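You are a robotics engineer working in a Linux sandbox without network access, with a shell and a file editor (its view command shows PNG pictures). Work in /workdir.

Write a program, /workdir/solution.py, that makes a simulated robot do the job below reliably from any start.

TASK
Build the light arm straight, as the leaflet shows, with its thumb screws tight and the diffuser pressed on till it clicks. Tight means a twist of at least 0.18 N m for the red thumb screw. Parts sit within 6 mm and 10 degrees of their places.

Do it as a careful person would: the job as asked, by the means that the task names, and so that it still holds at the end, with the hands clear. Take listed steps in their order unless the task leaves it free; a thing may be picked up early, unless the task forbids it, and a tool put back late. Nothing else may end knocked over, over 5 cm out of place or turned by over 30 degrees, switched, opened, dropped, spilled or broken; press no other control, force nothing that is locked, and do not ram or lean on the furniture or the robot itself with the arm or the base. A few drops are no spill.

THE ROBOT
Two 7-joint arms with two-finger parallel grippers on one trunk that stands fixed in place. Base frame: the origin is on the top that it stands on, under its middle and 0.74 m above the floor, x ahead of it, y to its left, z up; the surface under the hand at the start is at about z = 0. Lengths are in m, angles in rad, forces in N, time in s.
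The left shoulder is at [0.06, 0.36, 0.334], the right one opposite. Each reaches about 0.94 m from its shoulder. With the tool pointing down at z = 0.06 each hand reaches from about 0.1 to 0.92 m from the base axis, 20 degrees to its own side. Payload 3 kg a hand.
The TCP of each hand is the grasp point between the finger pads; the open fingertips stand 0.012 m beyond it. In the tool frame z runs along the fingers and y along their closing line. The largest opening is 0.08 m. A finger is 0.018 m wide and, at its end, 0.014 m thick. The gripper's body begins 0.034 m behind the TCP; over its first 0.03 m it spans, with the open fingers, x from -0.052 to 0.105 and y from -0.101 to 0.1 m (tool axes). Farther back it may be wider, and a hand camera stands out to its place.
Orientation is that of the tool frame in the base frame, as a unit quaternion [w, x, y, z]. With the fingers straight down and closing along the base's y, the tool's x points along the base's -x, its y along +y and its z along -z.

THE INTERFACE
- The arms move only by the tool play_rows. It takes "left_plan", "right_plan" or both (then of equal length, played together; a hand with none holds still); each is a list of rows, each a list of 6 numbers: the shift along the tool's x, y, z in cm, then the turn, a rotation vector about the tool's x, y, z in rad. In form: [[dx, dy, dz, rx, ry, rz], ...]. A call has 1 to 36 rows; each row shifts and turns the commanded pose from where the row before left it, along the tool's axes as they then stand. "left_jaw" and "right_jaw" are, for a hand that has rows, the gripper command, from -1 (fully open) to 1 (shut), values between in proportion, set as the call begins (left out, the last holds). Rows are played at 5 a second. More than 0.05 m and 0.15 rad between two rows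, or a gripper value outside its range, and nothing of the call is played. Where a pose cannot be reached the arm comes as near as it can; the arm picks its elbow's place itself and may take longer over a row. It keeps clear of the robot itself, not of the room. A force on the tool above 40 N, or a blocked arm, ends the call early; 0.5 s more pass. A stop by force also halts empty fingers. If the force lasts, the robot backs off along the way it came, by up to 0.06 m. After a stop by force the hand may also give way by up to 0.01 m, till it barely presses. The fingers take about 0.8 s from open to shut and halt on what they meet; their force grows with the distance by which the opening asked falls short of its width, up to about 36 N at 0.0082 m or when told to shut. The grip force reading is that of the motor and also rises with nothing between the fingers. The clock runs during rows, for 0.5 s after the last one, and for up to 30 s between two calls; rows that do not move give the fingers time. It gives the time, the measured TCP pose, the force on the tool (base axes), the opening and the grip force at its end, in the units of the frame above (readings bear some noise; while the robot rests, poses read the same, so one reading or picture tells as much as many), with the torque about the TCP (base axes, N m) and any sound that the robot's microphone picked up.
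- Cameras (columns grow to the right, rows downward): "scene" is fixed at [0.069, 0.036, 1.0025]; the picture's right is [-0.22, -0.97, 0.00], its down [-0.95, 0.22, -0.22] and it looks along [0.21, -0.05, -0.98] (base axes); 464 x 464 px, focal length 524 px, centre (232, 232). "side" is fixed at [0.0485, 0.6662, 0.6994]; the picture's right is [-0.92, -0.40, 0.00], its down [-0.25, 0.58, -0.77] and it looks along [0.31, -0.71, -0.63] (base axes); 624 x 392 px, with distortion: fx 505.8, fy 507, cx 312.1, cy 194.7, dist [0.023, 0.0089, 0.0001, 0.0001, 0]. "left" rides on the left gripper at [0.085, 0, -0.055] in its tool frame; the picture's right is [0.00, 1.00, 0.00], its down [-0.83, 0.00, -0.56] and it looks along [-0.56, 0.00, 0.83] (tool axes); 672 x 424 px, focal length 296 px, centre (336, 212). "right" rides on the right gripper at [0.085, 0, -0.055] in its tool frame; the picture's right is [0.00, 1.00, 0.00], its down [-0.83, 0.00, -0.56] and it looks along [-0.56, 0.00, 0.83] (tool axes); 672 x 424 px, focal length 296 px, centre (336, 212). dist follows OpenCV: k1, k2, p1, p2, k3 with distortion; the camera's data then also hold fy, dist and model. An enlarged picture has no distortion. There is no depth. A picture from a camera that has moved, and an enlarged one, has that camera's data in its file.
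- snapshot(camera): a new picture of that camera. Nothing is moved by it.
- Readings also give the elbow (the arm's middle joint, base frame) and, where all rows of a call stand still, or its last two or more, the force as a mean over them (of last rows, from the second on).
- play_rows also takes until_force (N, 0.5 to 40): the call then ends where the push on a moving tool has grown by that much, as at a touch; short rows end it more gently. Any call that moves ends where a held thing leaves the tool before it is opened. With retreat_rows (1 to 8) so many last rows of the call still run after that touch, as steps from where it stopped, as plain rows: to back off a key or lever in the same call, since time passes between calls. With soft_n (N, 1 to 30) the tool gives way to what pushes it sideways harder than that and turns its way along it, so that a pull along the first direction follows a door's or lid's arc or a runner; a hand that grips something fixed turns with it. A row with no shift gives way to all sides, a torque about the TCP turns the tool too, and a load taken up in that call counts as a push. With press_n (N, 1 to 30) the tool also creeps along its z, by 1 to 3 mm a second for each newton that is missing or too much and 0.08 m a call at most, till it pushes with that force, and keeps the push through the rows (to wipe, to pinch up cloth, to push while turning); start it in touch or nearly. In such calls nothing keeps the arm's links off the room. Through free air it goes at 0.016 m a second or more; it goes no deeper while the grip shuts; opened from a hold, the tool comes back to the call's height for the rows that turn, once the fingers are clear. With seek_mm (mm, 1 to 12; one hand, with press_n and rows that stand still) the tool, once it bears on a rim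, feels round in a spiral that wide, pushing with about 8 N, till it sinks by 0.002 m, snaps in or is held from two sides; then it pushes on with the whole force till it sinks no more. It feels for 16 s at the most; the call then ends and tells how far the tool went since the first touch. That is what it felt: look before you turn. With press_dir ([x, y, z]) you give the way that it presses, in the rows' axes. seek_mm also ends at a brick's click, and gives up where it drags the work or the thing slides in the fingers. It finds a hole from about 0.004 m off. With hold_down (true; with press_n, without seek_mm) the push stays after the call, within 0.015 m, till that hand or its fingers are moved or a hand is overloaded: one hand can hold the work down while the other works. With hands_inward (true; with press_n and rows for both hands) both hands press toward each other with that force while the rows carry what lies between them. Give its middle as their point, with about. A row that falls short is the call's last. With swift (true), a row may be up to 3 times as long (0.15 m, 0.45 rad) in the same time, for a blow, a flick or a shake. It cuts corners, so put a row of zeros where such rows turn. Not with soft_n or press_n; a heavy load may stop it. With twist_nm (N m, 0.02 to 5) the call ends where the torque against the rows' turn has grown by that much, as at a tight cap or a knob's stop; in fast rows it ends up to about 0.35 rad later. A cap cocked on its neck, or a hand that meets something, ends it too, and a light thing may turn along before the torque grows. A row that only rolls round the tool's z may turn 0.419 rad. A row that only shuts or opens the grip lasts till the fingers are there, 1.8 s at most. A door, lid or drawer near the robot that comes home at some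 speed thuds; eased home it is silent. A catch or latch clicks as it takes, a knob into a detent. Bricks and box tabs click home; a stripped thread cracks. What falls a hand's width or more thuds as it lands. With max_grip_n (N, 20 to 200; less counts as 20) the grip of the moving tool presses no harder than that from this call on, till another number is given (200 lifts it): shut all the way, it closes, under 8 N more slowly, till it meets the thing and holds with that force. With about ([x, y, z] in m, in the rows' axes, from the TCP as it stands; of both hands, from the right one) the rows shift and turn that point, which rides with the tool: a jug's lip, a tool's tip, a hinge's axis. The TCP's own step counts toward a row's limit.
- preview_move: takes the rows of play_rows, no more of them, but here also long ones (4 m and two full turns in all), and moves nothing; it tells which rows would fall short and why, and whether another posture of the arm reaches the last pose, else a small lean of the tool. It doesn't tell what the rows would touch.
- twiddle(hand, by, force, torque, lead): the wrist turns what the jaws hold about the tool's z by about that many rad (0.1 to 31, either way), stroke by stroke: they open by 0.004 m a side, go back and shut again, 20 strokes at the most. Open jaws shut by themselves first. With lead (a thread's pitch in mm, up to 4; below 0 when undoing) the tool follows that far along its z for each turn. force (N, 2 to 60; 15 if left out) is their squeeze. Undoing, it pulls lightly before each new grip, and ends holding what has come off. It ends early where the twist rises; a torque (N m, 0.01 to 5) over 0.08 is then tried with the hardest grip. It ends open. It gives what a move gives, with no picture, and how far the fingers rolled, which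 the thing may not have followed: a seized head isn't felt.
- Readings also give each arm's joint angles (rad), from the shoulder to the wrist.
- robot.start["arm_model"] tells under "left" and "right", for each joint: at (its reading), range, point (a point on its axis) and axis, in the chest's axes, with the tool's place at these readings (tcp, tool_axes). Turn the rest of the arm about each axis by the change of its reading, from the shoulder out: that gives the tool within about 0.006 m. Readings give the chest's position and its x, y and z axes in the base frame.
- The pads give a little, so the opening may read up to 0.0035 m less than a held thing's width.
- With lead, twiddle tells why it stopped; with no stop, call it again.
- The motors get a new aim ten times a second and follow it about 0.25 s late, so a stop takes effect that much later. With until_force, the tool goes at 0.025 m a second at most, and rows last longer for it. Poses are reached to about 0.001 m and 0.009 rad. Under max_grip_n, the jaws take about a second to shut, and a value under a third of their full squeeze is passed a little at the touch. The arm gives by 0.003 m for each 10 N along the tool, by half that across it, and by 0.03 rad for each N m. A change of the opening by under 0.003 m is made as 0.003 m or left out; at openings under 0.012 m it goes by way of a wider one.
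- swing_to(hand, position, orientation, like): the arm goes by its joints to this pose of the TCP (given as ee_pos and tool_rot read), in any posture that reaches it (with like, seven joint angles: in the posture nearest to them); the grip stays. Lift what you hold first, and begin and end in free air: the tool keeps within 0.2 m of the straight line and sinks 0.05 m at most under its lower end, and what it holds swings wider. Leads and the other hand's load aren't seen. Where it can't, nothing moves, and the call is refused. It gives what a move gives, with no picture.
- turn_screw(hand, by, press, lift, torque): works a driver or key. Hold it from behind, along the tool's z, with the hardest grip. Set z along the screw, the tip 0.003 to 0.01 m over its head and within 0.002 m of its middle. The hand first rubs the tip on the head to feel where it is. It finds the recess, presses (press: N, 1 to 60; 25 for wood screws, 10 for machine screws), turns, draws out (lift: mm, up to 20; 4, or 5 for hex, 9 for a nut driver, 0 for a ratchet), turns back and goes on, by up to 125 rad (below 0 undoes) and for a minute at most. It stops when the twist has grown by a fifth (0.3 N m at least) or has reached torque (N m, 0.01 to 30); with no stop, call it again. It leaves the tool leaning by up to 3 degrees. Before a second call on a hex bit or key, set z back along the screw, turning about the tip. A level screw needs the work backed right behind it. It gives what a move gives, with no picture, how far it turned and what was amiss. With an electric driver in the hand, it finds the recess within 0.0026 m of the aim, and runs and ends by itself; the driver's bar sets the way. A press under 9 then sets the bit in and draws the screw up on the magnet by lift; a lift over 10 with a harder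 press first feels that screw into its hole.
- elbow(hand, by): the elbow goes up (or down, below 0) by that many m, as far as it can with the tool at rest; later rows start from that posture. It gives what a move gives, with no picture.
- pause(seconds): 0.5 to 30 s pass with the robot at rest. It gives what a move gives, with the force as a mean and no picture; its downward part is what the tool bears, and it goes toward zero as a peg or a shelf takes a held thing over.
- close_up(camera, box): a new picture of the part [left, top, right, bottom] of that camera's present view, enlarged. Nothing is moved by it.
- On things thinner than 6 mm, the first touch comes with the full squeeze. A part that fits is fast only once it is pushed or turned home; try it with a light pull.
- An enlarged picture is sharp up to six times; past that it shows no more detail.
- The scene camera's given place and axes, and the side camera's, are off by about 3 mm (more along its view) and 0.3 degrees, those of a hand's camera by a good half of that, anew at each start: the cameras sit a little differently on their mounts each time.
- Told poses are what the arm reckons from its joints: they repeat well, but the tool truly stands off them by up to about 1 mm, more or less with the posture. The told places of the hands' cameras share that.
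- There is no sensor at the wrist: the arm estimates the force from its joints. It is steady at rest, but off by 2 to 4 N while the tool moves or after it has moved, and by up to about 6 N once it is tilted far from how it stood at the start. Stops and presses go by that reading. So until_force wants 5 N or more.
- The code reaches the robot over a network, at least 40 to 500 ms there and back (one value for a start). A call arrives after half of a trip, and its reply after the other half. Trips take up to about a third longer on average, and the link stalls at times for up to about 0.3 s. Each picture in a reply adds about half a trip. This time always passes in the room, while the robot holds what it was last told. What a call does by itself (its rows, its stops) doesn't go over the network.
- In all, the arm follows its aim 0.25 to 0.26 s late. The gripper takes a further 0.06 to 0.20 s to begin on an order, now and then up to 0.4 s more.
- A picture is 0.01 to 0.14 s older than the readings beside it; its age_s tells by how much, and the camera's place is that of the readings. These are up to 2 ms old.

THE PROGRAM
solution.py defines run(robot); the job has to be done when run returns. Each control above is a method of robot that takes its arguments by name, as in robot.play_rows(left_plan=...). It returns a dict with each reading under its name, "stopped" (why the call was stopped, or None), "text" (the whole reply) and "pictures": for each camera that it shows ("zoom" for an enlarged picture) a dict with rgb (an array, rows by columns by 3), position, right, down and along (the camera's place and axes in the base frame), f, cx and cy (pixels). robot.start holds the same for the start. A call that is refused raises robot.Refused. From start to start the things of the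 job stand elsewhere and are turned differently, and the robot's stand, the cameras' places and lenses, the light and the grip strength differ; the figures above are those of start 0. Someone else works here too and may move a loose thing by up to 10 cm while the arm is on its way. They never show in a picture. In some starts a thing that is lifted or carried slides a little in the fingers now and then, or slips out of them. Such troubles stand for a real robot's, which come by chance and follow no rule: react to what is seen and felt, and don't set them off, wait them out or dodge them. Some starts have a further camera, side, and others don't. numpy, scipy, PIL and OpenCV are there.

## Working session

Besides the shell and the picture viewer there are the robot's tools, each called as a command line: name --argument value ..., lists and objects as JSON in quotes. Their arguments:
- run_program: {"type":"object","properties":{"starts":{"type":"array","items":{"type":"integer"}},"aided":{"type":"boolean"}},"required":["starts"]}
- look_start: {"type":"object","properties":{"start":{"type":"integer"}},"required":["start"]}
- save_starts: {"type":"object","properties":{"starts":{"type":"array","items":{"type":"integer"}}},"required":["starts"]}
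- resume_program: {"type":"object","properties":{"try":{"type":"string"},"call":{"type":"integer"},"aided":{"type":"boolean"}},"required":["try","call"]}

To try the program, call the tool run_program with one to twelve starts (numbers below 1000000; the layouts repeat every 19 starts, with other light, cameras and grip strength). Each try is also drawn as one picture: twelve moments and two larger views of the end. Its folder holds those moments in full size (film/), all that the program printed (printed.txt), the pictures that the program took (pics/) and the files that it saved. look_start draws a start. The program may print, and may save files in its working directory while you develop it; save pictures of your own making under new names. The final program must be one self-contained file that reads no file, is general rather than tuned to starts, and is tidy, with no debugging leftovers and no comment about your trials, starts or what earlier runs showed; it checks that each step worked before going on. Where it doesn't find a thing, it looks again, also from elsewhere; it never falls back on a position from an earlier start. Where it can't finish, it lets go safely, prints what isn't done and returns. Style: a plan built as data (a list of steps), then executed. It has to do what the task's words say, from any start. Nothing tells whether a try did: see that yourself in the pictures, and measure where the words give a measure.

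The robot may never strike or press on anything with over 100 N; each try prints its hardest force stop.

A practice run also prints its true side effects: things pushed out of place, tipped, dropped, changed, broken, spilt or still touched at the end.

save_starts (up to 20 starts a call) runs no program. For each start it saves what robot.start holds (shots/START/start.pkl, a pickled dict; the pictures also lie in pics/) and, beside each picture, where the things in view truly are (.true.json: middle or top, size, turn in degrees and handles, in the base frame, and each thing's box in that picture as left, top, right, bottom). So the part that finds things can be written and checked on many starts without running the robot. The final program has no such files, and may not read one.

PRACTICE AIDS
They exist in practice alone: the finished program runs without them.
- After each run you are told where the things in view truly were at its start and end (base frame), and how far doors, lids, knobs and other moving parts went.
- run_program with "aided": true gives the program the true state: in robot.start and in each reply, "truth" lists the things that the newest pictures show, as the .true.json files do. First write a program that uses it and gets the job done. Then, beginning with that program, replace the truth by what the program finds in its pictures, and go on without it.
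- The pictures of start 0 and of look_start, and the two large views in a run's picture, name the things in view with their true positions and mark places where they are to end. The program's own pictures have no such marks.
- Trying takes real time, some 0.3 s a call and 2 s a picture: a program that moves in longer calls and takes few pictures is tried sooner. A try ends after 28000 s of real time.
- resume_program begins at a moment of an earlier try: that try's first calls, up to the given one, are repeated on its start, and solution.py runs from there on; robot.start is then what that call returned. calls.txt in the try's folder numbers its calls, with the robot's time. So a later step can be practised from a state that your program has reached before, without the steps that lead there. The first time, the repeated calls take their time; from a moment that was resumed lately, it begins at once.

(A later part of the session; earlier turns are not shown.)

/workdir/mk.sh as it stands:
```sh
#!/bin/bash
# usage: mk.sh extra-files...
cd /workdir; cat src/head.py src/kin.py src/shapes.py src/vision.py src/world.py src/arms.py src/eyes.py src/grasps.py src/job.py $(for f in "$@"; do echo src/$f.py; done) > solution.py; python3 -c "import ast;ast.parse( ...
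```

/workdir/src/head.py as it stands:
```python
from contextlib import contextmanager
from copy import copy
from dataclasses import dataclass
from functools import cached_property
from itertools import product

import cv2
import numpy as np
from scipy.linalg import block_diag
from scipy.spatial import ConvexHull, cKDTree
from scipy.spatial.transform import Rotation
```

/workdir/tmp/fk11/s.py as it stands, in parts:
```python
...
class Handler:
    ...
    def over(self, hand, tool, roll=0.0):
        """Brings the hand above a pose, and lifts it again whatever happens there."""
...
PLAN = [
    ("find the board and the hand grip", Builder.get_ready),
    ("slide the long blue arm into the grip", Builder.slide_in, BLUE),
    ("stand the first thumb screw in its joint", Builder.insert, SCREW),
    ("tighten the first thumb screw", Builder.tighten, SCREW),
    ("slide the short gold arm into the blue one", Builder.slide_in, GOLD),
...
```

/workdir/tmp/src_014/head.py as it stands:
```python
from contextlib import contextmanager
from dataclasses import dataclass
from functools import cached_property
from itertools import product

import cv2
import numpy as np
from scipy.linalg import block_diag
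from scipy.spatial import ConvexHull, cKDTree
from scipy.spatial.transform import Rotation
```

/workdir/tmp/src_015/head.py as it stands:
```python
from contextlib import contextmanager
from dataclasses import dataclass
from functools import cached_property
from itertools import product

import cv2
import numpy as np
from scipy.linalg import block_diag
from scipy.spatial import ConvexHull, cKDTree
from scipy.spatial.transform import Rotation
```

```bash
cd /workdir; cat src/vision.py; cat lg.sh fk.sh
```

```text
# ---------------------------------------------------------------- seeing
def likeness(colour, rgb):
    """How much these white-balanced pixels look like the colour: above 0 where they do."""
    r, g, b = np.moveaxis(np.log(rgb + 0.07), -1, 0)
    if colour == "red":
        return np.minimum(r - g, r - b) - 0.5
    if colour == "gold":
        return np.minimum(g - b - 0.45, r - g + 0.1)
    if colour == "blue":
        return b - r - 0.65
    if colour == "grey":
        return 2 * (r - b + 0.13)
    return (r + g + b) / (3 if colour == "white" else -3)


def camera_pose(picture):
    return frame(picture["position"], picture["along"], picture["right"])


class View:
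    """A picture, with the pose of its camera and the colour that grey has in it."""

    def __init__(self, picture, camera, grey):
        self.picture, self.grey, self.shape = picture, grey, picture["rgb"].shape[:2]
        self.camera, self.eye = camera, camera[:3, 3]
        self.f, self.centre = picture["f"], np.array([picture["cx"], picture["cy"]]) - 0.5

    @cached_property
    def rgb(self):
        return cv2.GaussianBlur(self.picture["rgb"].astype(np.float32), (0, 0), 0.6) / np.float32(self.grey)

    def local(self, P):
        return (P - self.eye) @ self.camera[:3, :3]

    def project(self, P):
        d = self.local(P)
        return self.centre + self.f * d[..., :2] / np.maximum(d[..., 2:], 0.004)

    def pixel(self, P):
        """The size of a pixel at P."""
        return self.local(P)[..., 2] / self.f

    def shows(self, uv, border=0):
        return ((uv >= border) & (uv <= np.array(self.shape[::-1]) - 1 - border)).all(-1)

    def on_level(self, uv, z):
        """The points at height z that these pixels show."""
        d = (np.asarray(uv, float) - self.centre) / self.f
        ray = np.concatenate([d, np.ones_like(d[..., :1])], -1) @ self.camera[:3, :3].T
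        return self.eye + ray * ((z - self.eye[2]) / np.minimum(ray[..., 2:], -1e-3))

    def sample(self, image, uv):
        return cv2.remap(image, uv.astype(np.float32), None, cv2.INTER_LINEAR, borderMode=cv2.BORDER_REPLICATE)

    def in_front(self, P):
        """What is left of a convex piece with these corners when it is cut off just before the lens."""
        depth = self.local(P)[:, 2] - 0.015
        a, b = depth > 0, depth <= 0
        cuts = P[a, None] + (depth[a, None] / (depth[a, None] - depth[b]))[..., None] * (P[b] - P[a, None])
        return np.vstack([P[a], cuts.reshape(-1, 3)])

    def mask(self, solids, grow=0):
        mask = np.zeros(self.shape, np.uint8)
        for piece, T in solids:
            if len(P := self.in_front(apply(T, piece.corners))):
                fill(mask, self.project(P))
        return cv2.dilate(mask, np.ones((2 * grow + 1,) * 2, np.uint8)).astype(bool)


def fill(mask, uv, value=1):
    corners = cv2.convexHull(np.clip(uv, -2e5, 2e5).astype(np.float32))
    cv2.fillConvexPoly(mask, np.round(corners * 16).astype(np.int32), value, shift=4)


def outline(view, pieces, T, spacing):
    """Points along the outline that these pieces have in the view, and its outward normals there."""
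    mask, points, normals = np.zeros(view.shape, np.uint8), [], []
    for piece in pieces:
        P = apply(T, piece.corners)
        uv = view.project(P)
        fill(mask, uv)
        ring = cv2.convexHull(uv.astype(np.float32), returnPoints=False)[:, 0]
        after = np.roll(ring, -1)
        edge = uv[after] - uv[ring]
        length = np.linalg.norm(edge, axis=1) + 1e-9
        run = np.cumsum(length)
        steps = np.arange(spacing / 2, run[-1], spacing)
        i = np.searchsorted(run, steps)
        points.append(P[after[i]] + (P[ring[i]] - P[after[i]]) * ((run[i] - steps) / length[i])[:, None])
        normals.append(edge[i, ::-1] * [1, -1] / length[i, None])
    P, normal = np.vstack(points), np.vstack(normals)
    outside = view.project(P) + 1.8 * normal
    keep = view.shows(outside, 5)
    u, v = np.round(outside[keep]).astype(int).T
    keep[keep] = mask[v, u] == 0
    return P[keep], normal[keep]


def hidden(view, P, solids, margin):
    """Which of the points lie behind, or within a margin of being behind, one of the (piece, pose) pairs."""
    result = np.zeros(len(P), bool)
    for piece, T in solids:
        back = inv(T)
        result |= piece.hides(apply(back, view.eye), apply(back, P), margin)
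    return result


def edge_offsets(view, colour, uv, normal, reach):
    """How far out along each normal the colour ends, in pixels, and how clear that edge is."""
    s = np.arange(-reach - 4, reach + 5)
    line = uv[:, None] + s[:, None] * normal[:, None]
    beside = normal[:, None, ::-1] * [1.2, -1.2]
    rgb = sum(view.sample(view.rgb, line + k * beside) for k in (-1, 0, 1)) / 3
    like = likeness(colour, rgb)
    if colour == "white":
        step = np.log(rgb[:, 2:-6] + 0.07) - np.log(rgb[:, 6:-2] + 0.07)
        strength = np.minimum(np.maximum(step.max(-1), -0.6 * step.min(-1)), 0.25) / 0.25
    elif colour == "dark":
        strength = np.minimum(like[:, 2:-6] - like[:, 6:-2], 0.7) / 0.7 * (like[:, 2:-6] > 0.2)
    elif colour == "grey":
        like = np.clip(like, -0.3, 0.3)
        strength = (like[:, 2:-6] - like[:, 6:-2]) / 0.6
    else:
        behind = np.maximum(np.median(like[:, -4:], axis=1), likeness(colour, np.ones(3)))
        like = np.clip(like - behind[:, None], 0.05, 0.4)
        strength = (like[:, 2:-6] - like[:, 6:-2]) / 0.35
    best = np.argmax(strength * (1 - 0.5 * (s[4:-4] / (reach + 1)) ** 2), axis=1)
    rows, near = np.arange(len(uv))[:, None], best[:, None] + np.arange(1, 6)
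    change = ((rgb[:, 2:] - rgb[:, :-2]) ** 2).sum(-1)[rows, near] ** 2 + 1e-12
    return (change * s[near + 1]).sum(1) / change.sum(1), strength[rows[:, 0], best]


def outline_errors(view, kind, T, hiders, reach):
    """The visible outline of a thing at T, and how far from it the picture has its edges."""
    pixel = view.pixel(apply(T, kind.middle))
    spacing = max(2.0, kind.radius / pixel / 40)
    found, beneath = [], [(piece, T) for piece in kind.layers.get(None, ())]
    for colour, pieces in kind.layers.items():
        if colour is not None:
            P, normal = outline(view, pieces, T, spacing)
            seen = ~(hidden(view, P, hiders, 0.7 * MM + pixel) | hidden(view, P, beneath, -0.2 * MM))
            P, normal = P[seen], normal[seen]
            if len(P):
                found.append((P, normal, *edge_offsets(view, colour, view.project(P), normal, reach)))
            beneath += [(piece, T) for piece in pieces]
    return [np.concatenate(column) for column in zip(*found)]


def in_the_way(view, kind, T, solids):
    """Those of the (piece, pose) pairs that could hide some of a thing near T."""
    middle = apply(T, kind.middle)
    return [(piece, at) for piece, at in solids if piece.hides(
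        apply(inv(at), view.eye), apply(inv(at), middle[None]), kind.radius + 8 * MM)[0]]


def exposed(view, kind, T, hiders):
    """A kind without those of its pieces that are all but hidden, such as a prong within a joint."""
    layers = {colour: [piece for piece in pieces if hidden(view, apply(T, piece.points), hiders, MM).mean() < 0.85]
              for colour, pieces in kind.layers.items()}
    part = copy(kind)
    part.layers = {colour: pieces for colour, pieces in layers.items() if pieces}
    return part


def fit(view, kind, guess, hiders, reach, shift, tilt, axes=np.eye(3)):
    """The pose near the guess whose outline lies on the picture's edges, and the share of it that does.

    Shift and tilt tell how far from the guess it is expected along and about the axes.
    """
    hiders = in_the_way(view, kind, guess, hiders)
    T, blur, pixel = guess, 0.0, view.pixel(apply(guess, kind.middle))
    if pixel <= 0:
        return guess, 0.0
    shown, basis = exposed(view, kind, guess, hiders), block_diag(axes, axes, 1)
    trust = basis / np.array([*shift, *tilt, 0.4 * pixel]) ** 2 @ basis.T
    for share in (1, 1, 0.7, 0.5, 0.35, 0.25, 0.15, 0.1, 0, 0):
        pixels = max(3, int(share * reach / pixel))
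        errors = outline_errors(view, shown, T, hiders, pixels)
        if not errors or len(errors[0]) < 20:
            return guess, 0.0
        P, normal, offset, strength = errors
        d, middle = view.local(P), apply(T, kind.middle)
        way = np.column_stack([normal, -(normal * d[:, :2]).sum(1) / d[:, 2]]) @ view.camera[:3, :3].T
        J = np.column_stack([way, np.cross(P - middle, way), np.ones(len(P))])
        error = offset * view.pixel(P) - blur
        off = np.array([*(middle - apply(guess, kind.middle)), *rotvec(T[:3, :3] @ guess[:3, :3].T), blur])
        step, scale = np.zeros(7), pixels * pixel / 3
        for _ in range(3):
            weight = np.clip(strength, 0, 0.6) / (1 + ((error - J @ step) / scale) ** 2) ** 2
            weight *= 60 / len(P) / (0.5 * scale + 0.03 * MM) ** 2
            step = np.linalg.solve(J.T @ (weight[:, None] * J) + trust, J.T @ (weight * error) - trust @ off)
        T = pose(middle + step[:3], rot(step[3:6])) @ pose(-middle) @ T
        blur += step[6]
    agreement = (strength > 0.15) * np.exp(-((error - J @ step) / (0.15 * MM + 0.8 * pixel)) ** 2)
    lamp_prongs = (kind is LAMP) & (apply(inv(T), P)[:, 0] < -25 * MM)
    return T, np.average(agreement, weights=1 + 2 * lamp_prongs)


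def best_fit(view, kind, guesses, *terms, jointed=False):
    """The best of the fits from several guesses. The round things are also tried with their lobes or free prongs turned."""
    spins = {SCREW: (0, 0.26, -0.26), LAMP: (0,) if jointed else (0, 0.17, -0.17, 0.36, -0.36)}.get(kind, (0,))
    fits = [(*fit(view, kind, T @ turn(z=spin), *terms), spin) for T in guesses for spin in spins]
    return max(fits, key=lambda found: found[1] - 0.05 * (kind is LAMP and found[2] != 0))[:2]


def find_plate(view, size, xs, yaws):
    """The pose of a grey rectangle on the blue table whose middle has its x in this range."""
    cell, best = 2 * MM, (-np.inf, None)
    grid = np.stack(np.meshgrid(np.arange(-0.1, 0.9, cell), np.arange(-0.6, 0.6, cell), [0], indexing="ij"), -1)[:, :, 0]
    for yaw in yaws:
        P = apply(turn(z=yaw), grid)
        uv = view.project(P)
        top = view.sample(likeness("grey", view.rgb), uv)
        top = np.clip(top - np.median(top[100:300, 150:450]), -0.4, 0.4) * view.shows(uv)
        inner, edge, outer = (cv2.boxFilter(top, -1, tuple(int(side / cell) + grow for side in size[::-1]),
                                            normalize=False) for grow in (-10, 0, 10))
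        contrast = np.where((P[..., 0] > xs[0]) & (P[..., 0] < xs[1]), 2 * edge - inner - outer, -np.inf)
        if contrast.max() > best[0]:
            best = contrast.max(), pose(P.reshape(-1, 3)[contrast.argmax()]) @ turn(z=yaw)
    return best[1]


def relative_light(view, known, on_board):
    """The logarithm of each pixel's brightness over that of the ground around it."""
    light = np.log(view.rgb.mean(-1) + 0.07)
    for ground in (known & on_board, known & ~on_board):
        if ground.any():
            light[ground] -= np.median(light[ground])
    light[~known] = 0
    scale = min(1.0, 4 * MM ** -1 * view.pixel(view.on_level(view.centre, 0)) / 16)
    small = cv2.resize(light, None, fx=scale, fy=scale, interpolation=cv2.INTER_AREA)
    around = cv2.medianBlur(np.clip(small * 128 + 128, 0, 255).astype(np.uint8), 27)
    return light - cv2.resize(around / np.float32(128) - 1, light.shape[::-1])


def evidence(view, known, on_board):
    """For each colour, a picture that runs from -1 (surely not) over 0 (can't tell) to 1 (surely so)."""
    maps = {colour: likeness(colour, view.rgb) / 0.2 for colour in ("red", "gold", "blue")}
    plain = -np.max(list(maps.values()), axis=0)
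    light = relative_light(view, known, on_board)
    maps["dark"] = np.minimum((-light - 0.45) / 0.2, plain)
    maps["white"] = np.minimum((light - 0.06) / 0.08, likeness("grey", view.rgb) / 0.2 + 0.5)
    return {colour: (np.clip(image, -1, 1) * known).astype(np.float32) for colour, image in maps.items()}


def stencils(view, kind, T, origin, scale, size):
    """Where each colour of a thing at T shows, in a square patch of the view."""
    patch, beneath = np.zeros((size, size), np.uint8), []
    for number, (colour, pieces) in enumerate(kind.layers.items(), 1):
        for piece in pieces if colour else ():
            P = apply(T, piece.corners)
            if not hidden(view, P.mean(0)[None], beneath, -0.2 * MM)[0]:
                fill(patch, (view.project(P) - origin) * scale, number)
        beneath += [(piece, T) for piece in pieces]
    return {colour: np.float32(patch == number) for number, colour in enumerate(kind.layers, 1) if colour}


def match(view, maps, kind, T, slack):
    """Slides a thing at T on its level to where the evidence for it is greatest: that sum, its share, the pose."""
    middle = apply(T, kind.middle)
    scale = min(1.0, view.pixel(middle) / MM)
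    half, extra = (int(length / view.pixel(middle) * scale) + 2 for length in (1.2 * kind.radius, slack))
    uv = view.project(middle)
    warp = np.column_stack([np.eye(2) * scale, half + extra - uv * scale])
    total = area = 0
    for colour, stencil in stencils(view, kind, T, uv - half / scale, scale, 2 * half + 1).items():
        patch = cv2.warpAffine(maps[colour], warp, (2 * (half + extra) + 1,) * 2)
        total, area = total + cv2.matchTemplate(patch, stencil, cv2.TM_CCORR), area + stencil.sum()
    row, column = np.unravel_index(total.argmax(), total.shape)
    there = view.on_level(uv + (np.array([column, row]) - extra) / scale, middle[2])
    return total.max() * (view.pixel(middle) / scale) ** 2, total.max() / max(area, 1), moved(T, there - middle)


def spots(view, maps, kind, most):
    """Pixels round which there is much of a kind's colours, the likeliest first."""
    image = np.max([maps[colour] for colour in kind.layers if colour], axis=0).clip(0, 1)
    width = kind.radius / view.pixel(view.on_level(view.centre, 0))
    image = cv2.blur(image, (int(width) | 1,) * 2)
    found = []
    while len(found) < most and image.max() > 0.12:
        found.append(np.array(np.unravel_index(image.argmax(), image.shape)[::-1]))
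        cv2.circle(image, found[-1].tolist(), int(1.2 * width), 0, -1)
    return found
#!/bin/bash
# usage: lg.sh run [from] [to]
grep -v "^ *[0-9.]* pause" runs/$1/log.txt | cut -c1-${W:-210} | sed -n "${2:-1},${3:-10000}p"
#!/bin/bash
# usage: fk.sh layouts...
cd /workdir; printf "%s\n" "$@" | OMP_NUM_THREADS=1 xargs -P2 -I{} sh -c 'python3 fake.py {} > tmp/fk{}.out 2>&1'
for l in "$@"; do echo "== $l: $(grep -c ^Done tmp/fk$l.out) done; $(grep ^layout tmp/fk$l.out); aside $(grep -c ^ASIDE tmp/fk$l/log.txt) meet $(grep -c ^MEETING tmp/fk$l/log.txt)"; grep -v "^Done\|^layout\|^   [a-z]" tmp/fk$l.out | cut -c1-170 | uniq -c | head -${H:-8}; done
```

```bash
cd /workdir; python3 - <<'E'
s=open('src/head.py').read()
doc='''"""Builds the light arm: grip, long blue arm, short gold arm and lamp in a straight line, three thumb screws, diffuser.

Every thing is a model made of convex pieces. The scene camera finds the things by colour, and the hands' cameras
measure them by fitting the models' outlines to enlarged pictures. A planner chooses the hand, the grasp and, where
a part lies the wrong way up, a hand-over. PLAN, at the end, lists the steps; each one checks its own result and is
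tried anew, from a fresh look, when it fails.
"""
'''
if not s.startswith('"""'):
    s=doc+s
open('src/head.py','w').write(s)
E
./mk.sh debug
```

```text
2147 solution.py
```

run_program --starts '[40,41,42,43,45,47,48,51]'

```text
start 40: the program ran to its end; ended at 1222 s after 522 calls; force stops 0; side effects: none; picture: runs/021_start40/film.png
truly, at the start (base frame, m): long blue arm middle [0.232, 0.262, 0.017], turned -108.0 degrees; short gold arm middle [0.38, -0.012, 0.017], turned -98.0 degrees; video lamp middle [0.261, -0.218, 0.018], turned -13.0 degrees; red thumb screw middle [0.418, 0.086, 0.021], turned -146.0 degrees; red thumb screw middle [0.414, 0.153, 0.021], turned 46.0 degrees; red thumb screw middle [0.469, -0.237, 0.013], turned -21.0 degrees; white diffuser middle [0.344, -0.239, 0.016], turned -165.0 degrees; light arm leaflet middle [0.578, 0.018, 0.133], turned -90.0 degrees; screw holder middle [0.433, -0.05, 0.019], turned -90.0 degrees; hand grip middle [0.365, 0.146, 0.019], turned -90.0 degrees; light arm board middle [0.345, 0.03, 0.008], turned -90.0 degrees
truly, at the end (base frame, m): long blue arm middle [0.365, 0.052, 0.017], turned -90.0 degrees; short gold arm middle [0.365, -0.013, 0.017], turned -90.0 degrees; video lamp middle [0.365, -0.066, 0.018], turned -91.0 degrees; red thumb screw middle [0.365, 0.092, 0.031], turned -116.0 degrees; red thumb screw middle [0.365, 0.012, 0.031], turned -113.0 degrees; red thumb screw middle [0.365, -0.039, 0.031], turned -116.0 degrees; white diffuser middle [0.365, -0.079, 0.03], turned 93.0 degrees; hand grip middle [0.365, 0.144, 0.019], turned -90.0 degrees
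Done: find the board and the hand grip
Done: slide the long blue arm into the grip
Done: stand the first thumb screw in its joint
Done: tighten the first thumb screw
Done: slide the short gold arm into the blue one
Done: stand the second thumb screw in its joint
Done: tighten the second thumb screw
Done: slide the lamp into the gold arm
Done: stand the third thumb screw in its joint
Done: tighten the third thumb screw
Done: set the diffuser on the lamp
Done: press the diffuser on till it clicks

start 41: the program ran to its end; ended at 1481 s after 694 calls; force stops 0; side effects: none; picture: runs/021_start41/film.png
truly, at the start (base frame, m): long blue arm middle [0.274, 0.31, 0.017], turned -143.0 degrees; short gold arm middle [0.333, -0.006, 0.017], turned 177.0 degrees; video lamp middle [0.224, -0.115, 0.018], turned 26.0 degrees; red thumb screw middle [0.38, 0.05, 0.021], turned -174.0 degrees; red thumb screw middle [0.449, 0.119, 0.017], turned -8.0 degrees; red thumb screw middle [0.335, -0.139, 0.017], turned 97.0 degrees; white diffuser middle [0.228, 0.082, 0.016], turned -127.0 degrees; light arm leaflet middle [0.613, 0.111, 0.133], turned -88.0 degrees; screw holder middle [0.433, 0.0, 0.019], turned -90.0 degrees; hand grip middle [0.365, 0.196, 0.019], turned -90.0 degrees; light arm board middle [0.345, 0.08, 0.008], turned -90.0 degrees
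truly, at the end (base frame, m): long blue arm middle [0.366, 0.101, 0.017], turned -90.0 degrees; short gold arm middle [0.366, 0.036, 0.017], turned -90.0 degrees; video lamp middle [0.365, -0.017, 0.018], turned -91.0 degrees; red thumb screw middle [0.366, 0.01, 0.031], turned 150.0 degrees; red thumb screw middle [0.366, 0.142, 0.031], turned 63.0 degrees; red thumb screw middle [0.366, 0.061, 0.031], turned -122.0 degrees; white diffuser middle [0.365, -0.03, 0.03], turned -97.0 degrees; light arm leaflet middle [0.613, 0.111, 0.133], turned -88.0 degrees; hand grip middle [0.366, 0.194, 0.019], turned -90.0 degrees
Done: find the board and the hand grip
Trying to slide the long blue arm into the grip: the long blue arm does not sit right in its joint
Trying to slide the long blue arm into the grip: the long blue arm does not sit right in its joint
Trying to slide the long blue arm into the grip: the long blue arm does not sit right in its joint
Trying to slide the long blue arm into the grip: the long blue arm does not sit right in its joint
Trying to slide the long blue arm into the grip: the long blue arm does not sit right in its joint
Done: slide the long blue arm into the grip
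Done: stand the first thumb screw in its joint
Done: tighten the first thumb screw
Done: slide the short gold arm into the blue one
Done: stand the second thumb screw in its joint
Done: tighten the second thumb screw
Done: slide the lamp into the gold arm
Done: stand the third thumb screw in its joint
Done: tighten the third thumb screw
Done: set the diffuser on the lamp
Done: press the diffuser on till it clicks

start 42: the program ran to its end; ended at 1489 s after 635 calls; force stops 0; side effects: none; picture: runs/021_start42/film.png
truly, at the start (base frame, m): long blue arm middle [0.269, 0.044, 0.017], turned 7.0 degrees; short gold arm middle [0.324, -0.071, 0.017], turned -15.0 degrees; video lamp middle [0.337, -0.226, 0.018], turned 140.0 degrees; red thumb screw middle [0.444, -0.068, 0.021], turned 47.0 degrees; red thumb screw middle [0.413, 0.048, 0.017], turned 107.0 degrees; red thumb screw middle [0.455, -0.32, 0.013], turned 88.0 degrees; white diffuser middle [0.24, -0.337, 0.014], turned 73.0 degrees; light arm leaflet middle [0.6, -0.042, 0.133], turned -93.0 degrees; screw holder middle [0.433, -0.15, 0.019], turned -90.0 degrees; hand grip middle [0.365, 0.046, 0.019], turned -90.0 degrees; light arm board middle [0.345, -0.07, 0.008], turned -90.0 degrees
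truly, at the end (base frame, m): long blue arm middle [0.364, -0.046, 0.017], turned -90.0 degrees; short gold arm middle [0.364, -0.112, 0.017], turned -91.0 degrees; video lamp middle [0.364, -0.166, 0.018], turned -90.0 degrees; red thumb screw middle [0.365, -0.007, 0.031], turned -147.0 degrees; red thumb screw middle [0.364, -0.086, 0.031], turned 67.0 degrees; red thumb screw middle [0.364, -0.138, 0.031], turned 135.0 degrees; white diffuser middle [0.364, -0.178, 0.03], turned -13.0 degrees; screw holder middle [0.432, -0.15, 0.019], turned -90.0 degrees; light arm leaflet middle [0.6, -0.042, 0.133], turned -93.0 degrees
Done: find the board and the hand grip
Trying to slide the long blue arm into the grip: the right hand did not get hold of the long blue arm
Done: slide the long blue arm into the grip
Done: stand the first thumb screw in its joint
Done: tighten the first thumb screw
Done: slide the short gold arm into the blue one
Done: stand the second thumb screw in its joint
Done: tighten the second thumb screw
Done: slide the lamp into the gold arm
Done: stand the third thumb screw in its joint
Done: tighten the third thumb screw
Done: set the diffuser on the lamp
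Done: press the diffuser on till it clicks

start 43: the program ran to its end; ended at 1287 s after 514 calls; force stops 0; side effects: none; picture: runs/021_start43/film.png
truly, at the start (base frame, m): long blue arm middle [0.217, 0.139, 0.015], turned 28.0 degrees; short gold arm middle [0.309, -0.012, 0.017], turned 124.0 degrees; video lamp middle [0.371, -0.129, 0.018], turned -80.0 degrees; red thumb screw middle [0.403, 0.091, 0.021], turned -107.0 degrees; red thumb screw middle [0.427, 0.03, 0.017], turned 12.0 degrees; red thumb screw middle [0.321, -0.162, 0.021], turned -82.0 degrees; white diffuser middle [0.502, -0.309, 0.008], turned 6.0 degrees; screw holder middle [0.433, -0.1, 0.019], turned -90.0 degrees; light arm leaflet middle [0.606, -0.022, 0.133], turned -87.0 degrees; light arm board middle [0.345, -0.02, 0.008], turned -90.0 degrees; hand grip middle [0.365, 0.096, 0.019], turned -90.0 degrees
truly, at the end (base frame, m): long blue arm middle [0.365, 0.003, 0.017], turned -90.0 degrees; short gold arm middle [0.365, -0.063, 0.017], turned -90.0 degrees; video lamp middle [0.365, -0.117, 0.018], turned -90.0 degrees; red thumb screw middle [0.365, -0.089, 0.031], turned -115.0 degrees; red thumb screw middle [0.365, -0.037, 0.031], turned -70.0 degrees; red thumb screw middle [0.365, 0.042, 0.031], turned 19.0 degrees; white diffuser middle [0.365, -0.129, 0.03], turned 29.0 degrees; screw holder middle [0.433, -0.1, 0.019], turned -90.0 degrees
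Done: find the board and the hand grip
Done: slide the long blue arm into the grip
Done: stand the first thumb screw in its joint
Done: tighten the first thumb screw
Done: slide the short gold arm into the blue one
Done: stand the second thumb screw in its joint
Done: tighten the second thumb screw
Trying to slide the lamp into the gold arm: the video lamp slipped out of the right hand
Done: slide the lamp into the gold arm
Done: stand the third thumb screw in its joint
Done: tighten the third thumb screw
Done: set the diffuser on the lamp
Done: press the diffuser on till it clicks

start 45: the program ran to its end; ended at 1313 s after 638 calls; force stops 0; side effects: none; picture: runs/021_start45/film.png
truly, at the start (base frame, m): long blue arm middle [0.292, 0.213, 0.017], turned -39.0 degrees; short gold arm middle [0.271, 0.033, 0.017], turned 86.0 degrees; video lamp middle [0.172, 0.046, 0.018], turned -11.0 degrees; red thumb screw middle [0.397, 0.079, 0.021], turned 82.0 degrees; red thumb screw middle [0.371, -0.012, 0.021], turned 119.0 degrees; red thumb screw middle [0.408, -0.286, 0.013], turned 99.0 degrees; white diffuser middle [0.304, -0.25, 0.016], turned 87.0 degrees; light arm leaflet middle [0.546, 0.009, 0.133], turned -87.0 degrees; screw holder middle [0.383, -0.1, 0.019], turned -90.0 degrees; light arm board middle [0.295, -0.02, 0.008], turned -90.0 degrees; hand grip middle [0.315, 0.096, 0.019], turned -90.0 degrees
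truly, at the end (base frame, m): long blue arm middle [0.315, 0.004, 0.017], turned -90.0 degrees; short gold arm middle [0.315, -0.062, 0.017], turned -90.0 degrees; video lamp middle [0.315, -0.116, 0.018], turned -90.0 degrees; red thumb screw middle [0.314, -0.036, 0.031], turned 82.0 degrees; red thumb screw middle [0.315, 0.043, 0.031], turned -149.0 degrees; red thumb screw middle [0.314, -0.088, 0.031], turned 141.0 degrees; white diffuser middle [0.314, -0.128, 0.03], turned 85.0 degrees
Done: find the board and the hand grip
Done: slide the long blue arm into the grip
Done: stand the first thumb screw in its joint
Done: tighten the first thumb screw
Done: slide the short gold arm into the blue one
Done: stand the second thumb screw in its joint
Done: tighten the second thumb screw
Trying to slide the lamp into the gold arm: the video lamp does not sit right in its joint
Done: slide the lamp into the gold arm
Trying to stand the third thumb screw in its joint: the red thumb screw sits badly in the right hand
Trying to stand the third thumb screw in its joint: the red thumb screw slipped out of the right hand
Done: stand the third thumb screw in its joint
Done: tighten the third thumb screw
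Done: set the diffuser on the lamp
Done: press the diffuser on till it clicks

start 47: the program ran to its end; ended at 1129 s after 490 calls; force stops 0; side effects: none; picture: runs/021_start47/film.png
truly, at the start (base frame, m): long blue arm middle [0.287, 0.223, 0.017], turned 25.0 degrees; short gold arm middle [0.312, -0.03, 0.017], turned 166.0 degrees; video lamp middle [0.216, 0.066, 0.015], turned 62.0 degrees; red thumb screw middle [0.487, 0.01, 0.009], turned 22.0 degrees; red thumb screw middle [0.429, 0.056, 0.017], turned -124.0 degrees; red thumb screw middle [0.371, -0.18, 0.021], turned 38.0 degrees; white diffuser middle [0.301, -0.25, 0.014], turned -62.0 degrees; light arm leaflet middle [0.617, 0.04, 0.133], turned -89.0 degrees; hand grip middle [0.365, 0.146, 0.019], turned -90.0 degrees; screw holder middle [0.433, -0.05, 0.019], turned -90.0 degrees; light arm board middle [0.345, 0.03, 0.008], turned -90.0 degrees
truly, at the end (base frame, m): long blue arm middle [0.366, 0.052, 0.017], turned -90.0 degrees; short gold arm middle [0.365, -0.014, 0.017], turned -90.0 degrees; video lamp middle [0.365, -0.067, 0.018], turned -91.0 degrees; red thumb screw middle [0.365, -0.04, 0.031], turned -88.0 degrees; red thumb screw middle [0.365, 0.093, 0.031], turned 63.0 degrees; red thumb screw middle [0.366, 0.012, 0.031], turned 53.0 degrees; white diffuser middle [0.365, -0.079, 0.03], turned -95.0 degrees; hand grip middle [0.365, 0.145, 0.019], turned -90.0 degrees; light arm leaflet middle [0.617, 0.04, 0.133], turned -89.0 degrees
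Done: find the board and the hand grip
Done: slide the long blue arm into the grip
Done: stand the first thumb screw in its joint
Done: tighten the first thumb screw
Done: slide the short gold arm into the blue one
Done: stand the second thumb screw in its joint
Done: tighten the second thumb screw
Done: slide the lamp into the gold arm
Done: stand the third thumb screw in its joint
Done: tighten the third thumb screw
Done: set the diffuser on the lamp
Done: press the diffuser on till it clicks

start 48: the program ran to its end; ended at 1259 s after 540 calls; force stops 0; side effects: none; picture: runs/021_start48/film.png
truly, at the start (base frame, m): long blue arm middle [0.135, 0.186, 0.009], turned 113.0 degrees; short gold arm middle [0.3, 0.049, 0.017], turned 165.0 degrees; video lamp middle [0.215, -0.233, 0.015], turned 57.0 degrees; red thumb screw middle [0.496, 0.031, 0.023], turned 0.0 degrees; red thumb screw middle [0.364, 0.001, 0.031], turned -95.0 degrees; red thumb screw middle [0.226, -0.117, 0.014], turned -125.0 degrees; white diffuser middle [0.38, -0.21, 0.016], turned 175.0 degrees; light arm leaflet middle [0.611, -0.014, 0.133], turned -95.0 degrees; hand grip middle [0.365, 0.146, 0.019], turned -90.0 degrees; screw holder middle [0.433, -0.05, 0.019], turned -90.0 degrees; light arm board middle [0.345, 0.03, 0.008], turned -90.0 degrees
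truly, at the end (base frame, m): long blue arm middle [0.365, 0.052, 0.017], turned -90.0 degrees; short gold arm middle [0.365, -0.013, 0.017], turned -91.0 degrees; video lamp middle [0.364, -0.066, 0.018], turned -90.0 degrees; red thumb screw middle [0.365, 0.012, 0.031], turned 66.0 degrees; red thumb screw middle [0.366, 0.093, 0.031], turned 168.0 degrees; red thumb screw middle [0.364, -0.039, 0.031], turned -118.0 degrees; white diffuser middle [0.364, -0.079, 0.03], turned 175.0 degrees; hand grip middle [0.366, 0.145, 0.019], turned -90.0 degrees
Done: find the board and the hand grip
Trying to slide the long blue arm into the grip: the red thumb screw slipped out of the right hand
Trying to slide the long blue arm into the grip: the long blue arm slipped out of the right hand
Done: slide the long blue arm into the grip
Done: stand the first thumb screw in its joint
Done: tighten the first thumb screw
Done: slide the short gold arm into the blue one
Done: stand the second thumb screw in its joint
Done: tighten the second thumb screw
Done: slide the lamp into the gold arm
Done: stand the third thumb screw in its joint
Done: tighten the third thumb screw
Done: set the diffuser on the lamp
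Done: press the diffuser on till it clicks

start 51: the program ran to its end; ended at 1318 s after 591 calls; force stops 0; side effects: none; picture: runs/021_start51/film.png
truly, at the start (base frame, m): long blue arm middle [0.254, 0.131, 0.017], turned -25.0 degrees; short gold arm middle [0.334, -0.032, 0.017], turned 8.0 degrees; video lamp middle [0.287, -0.237, 0.018], turned -173.0 degrees; red thumb screw middle [0.418, 0.075, 0.021], turned -128.0 degrees; red thumb screw middle [0.449, 0.128, 0.017], turned 7.0 degrees; red thumb screw middle [0.517, -0.246, 0.013], turned -64.0 degrees; white diffuser middle [0.383, -0.246, 0.015], turned -167.0 degrees; light arm leaflet middle [0.603, 0.008, 0.133], turned -90.0 degrees; screw holder middle [0.433, -0.05, 0.019], turned -90.0 degrees; hand grip middle [0.365, 0.146, 0.019], turned -90.0 degrees; light arm board middle [0.345, 0.03, 0.008], turned -90.0 degrees
truly, at the end (base frame, m): long blue arm middle [0.364, 0.052, 0.017], turned -90.0 degrees; short gold arm middle [0.364, -0.013, 0.017], turned -91.0 degrees; video lamp middle [0.363, -0.067, 0.018], turned -90.0 degrees; red thumb screw middle [0.364, 0.092, 0.031], turned -116.0 degrees; red thumb screw middle [0.364, 0.012, 0.031], turned -115.0 degrees; red thumb screw middle [0.364, -0.039, 0.031], turned -177.0 degrees; white diffuser middle [0.363, -0.079, 0.03], turned -16.0 degrees; hand grip middle [0.364, 0.144, 0.019], turned -90.0 degrees
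Done: find the board and the hand grip
Trying to slide the long blue arm into the grip: the long blue arm slipped out of the right hand
Done: slide the long blue arm into the grip
Done: stand the first thumb screw in its joint
Done: tighten the first thumb screw
Done: slide the short gold arm into the blue one
Done: stand the second thumb screw in its joint
Done: tighten the second thumb screw
Done: slide the lamp into the gold arm
Done: stand the third thumb screw in its joint
Done: tighten the third thumb screw
Done: set the diffuser on the lamp
Done: press the diffuser on till it clicks
```

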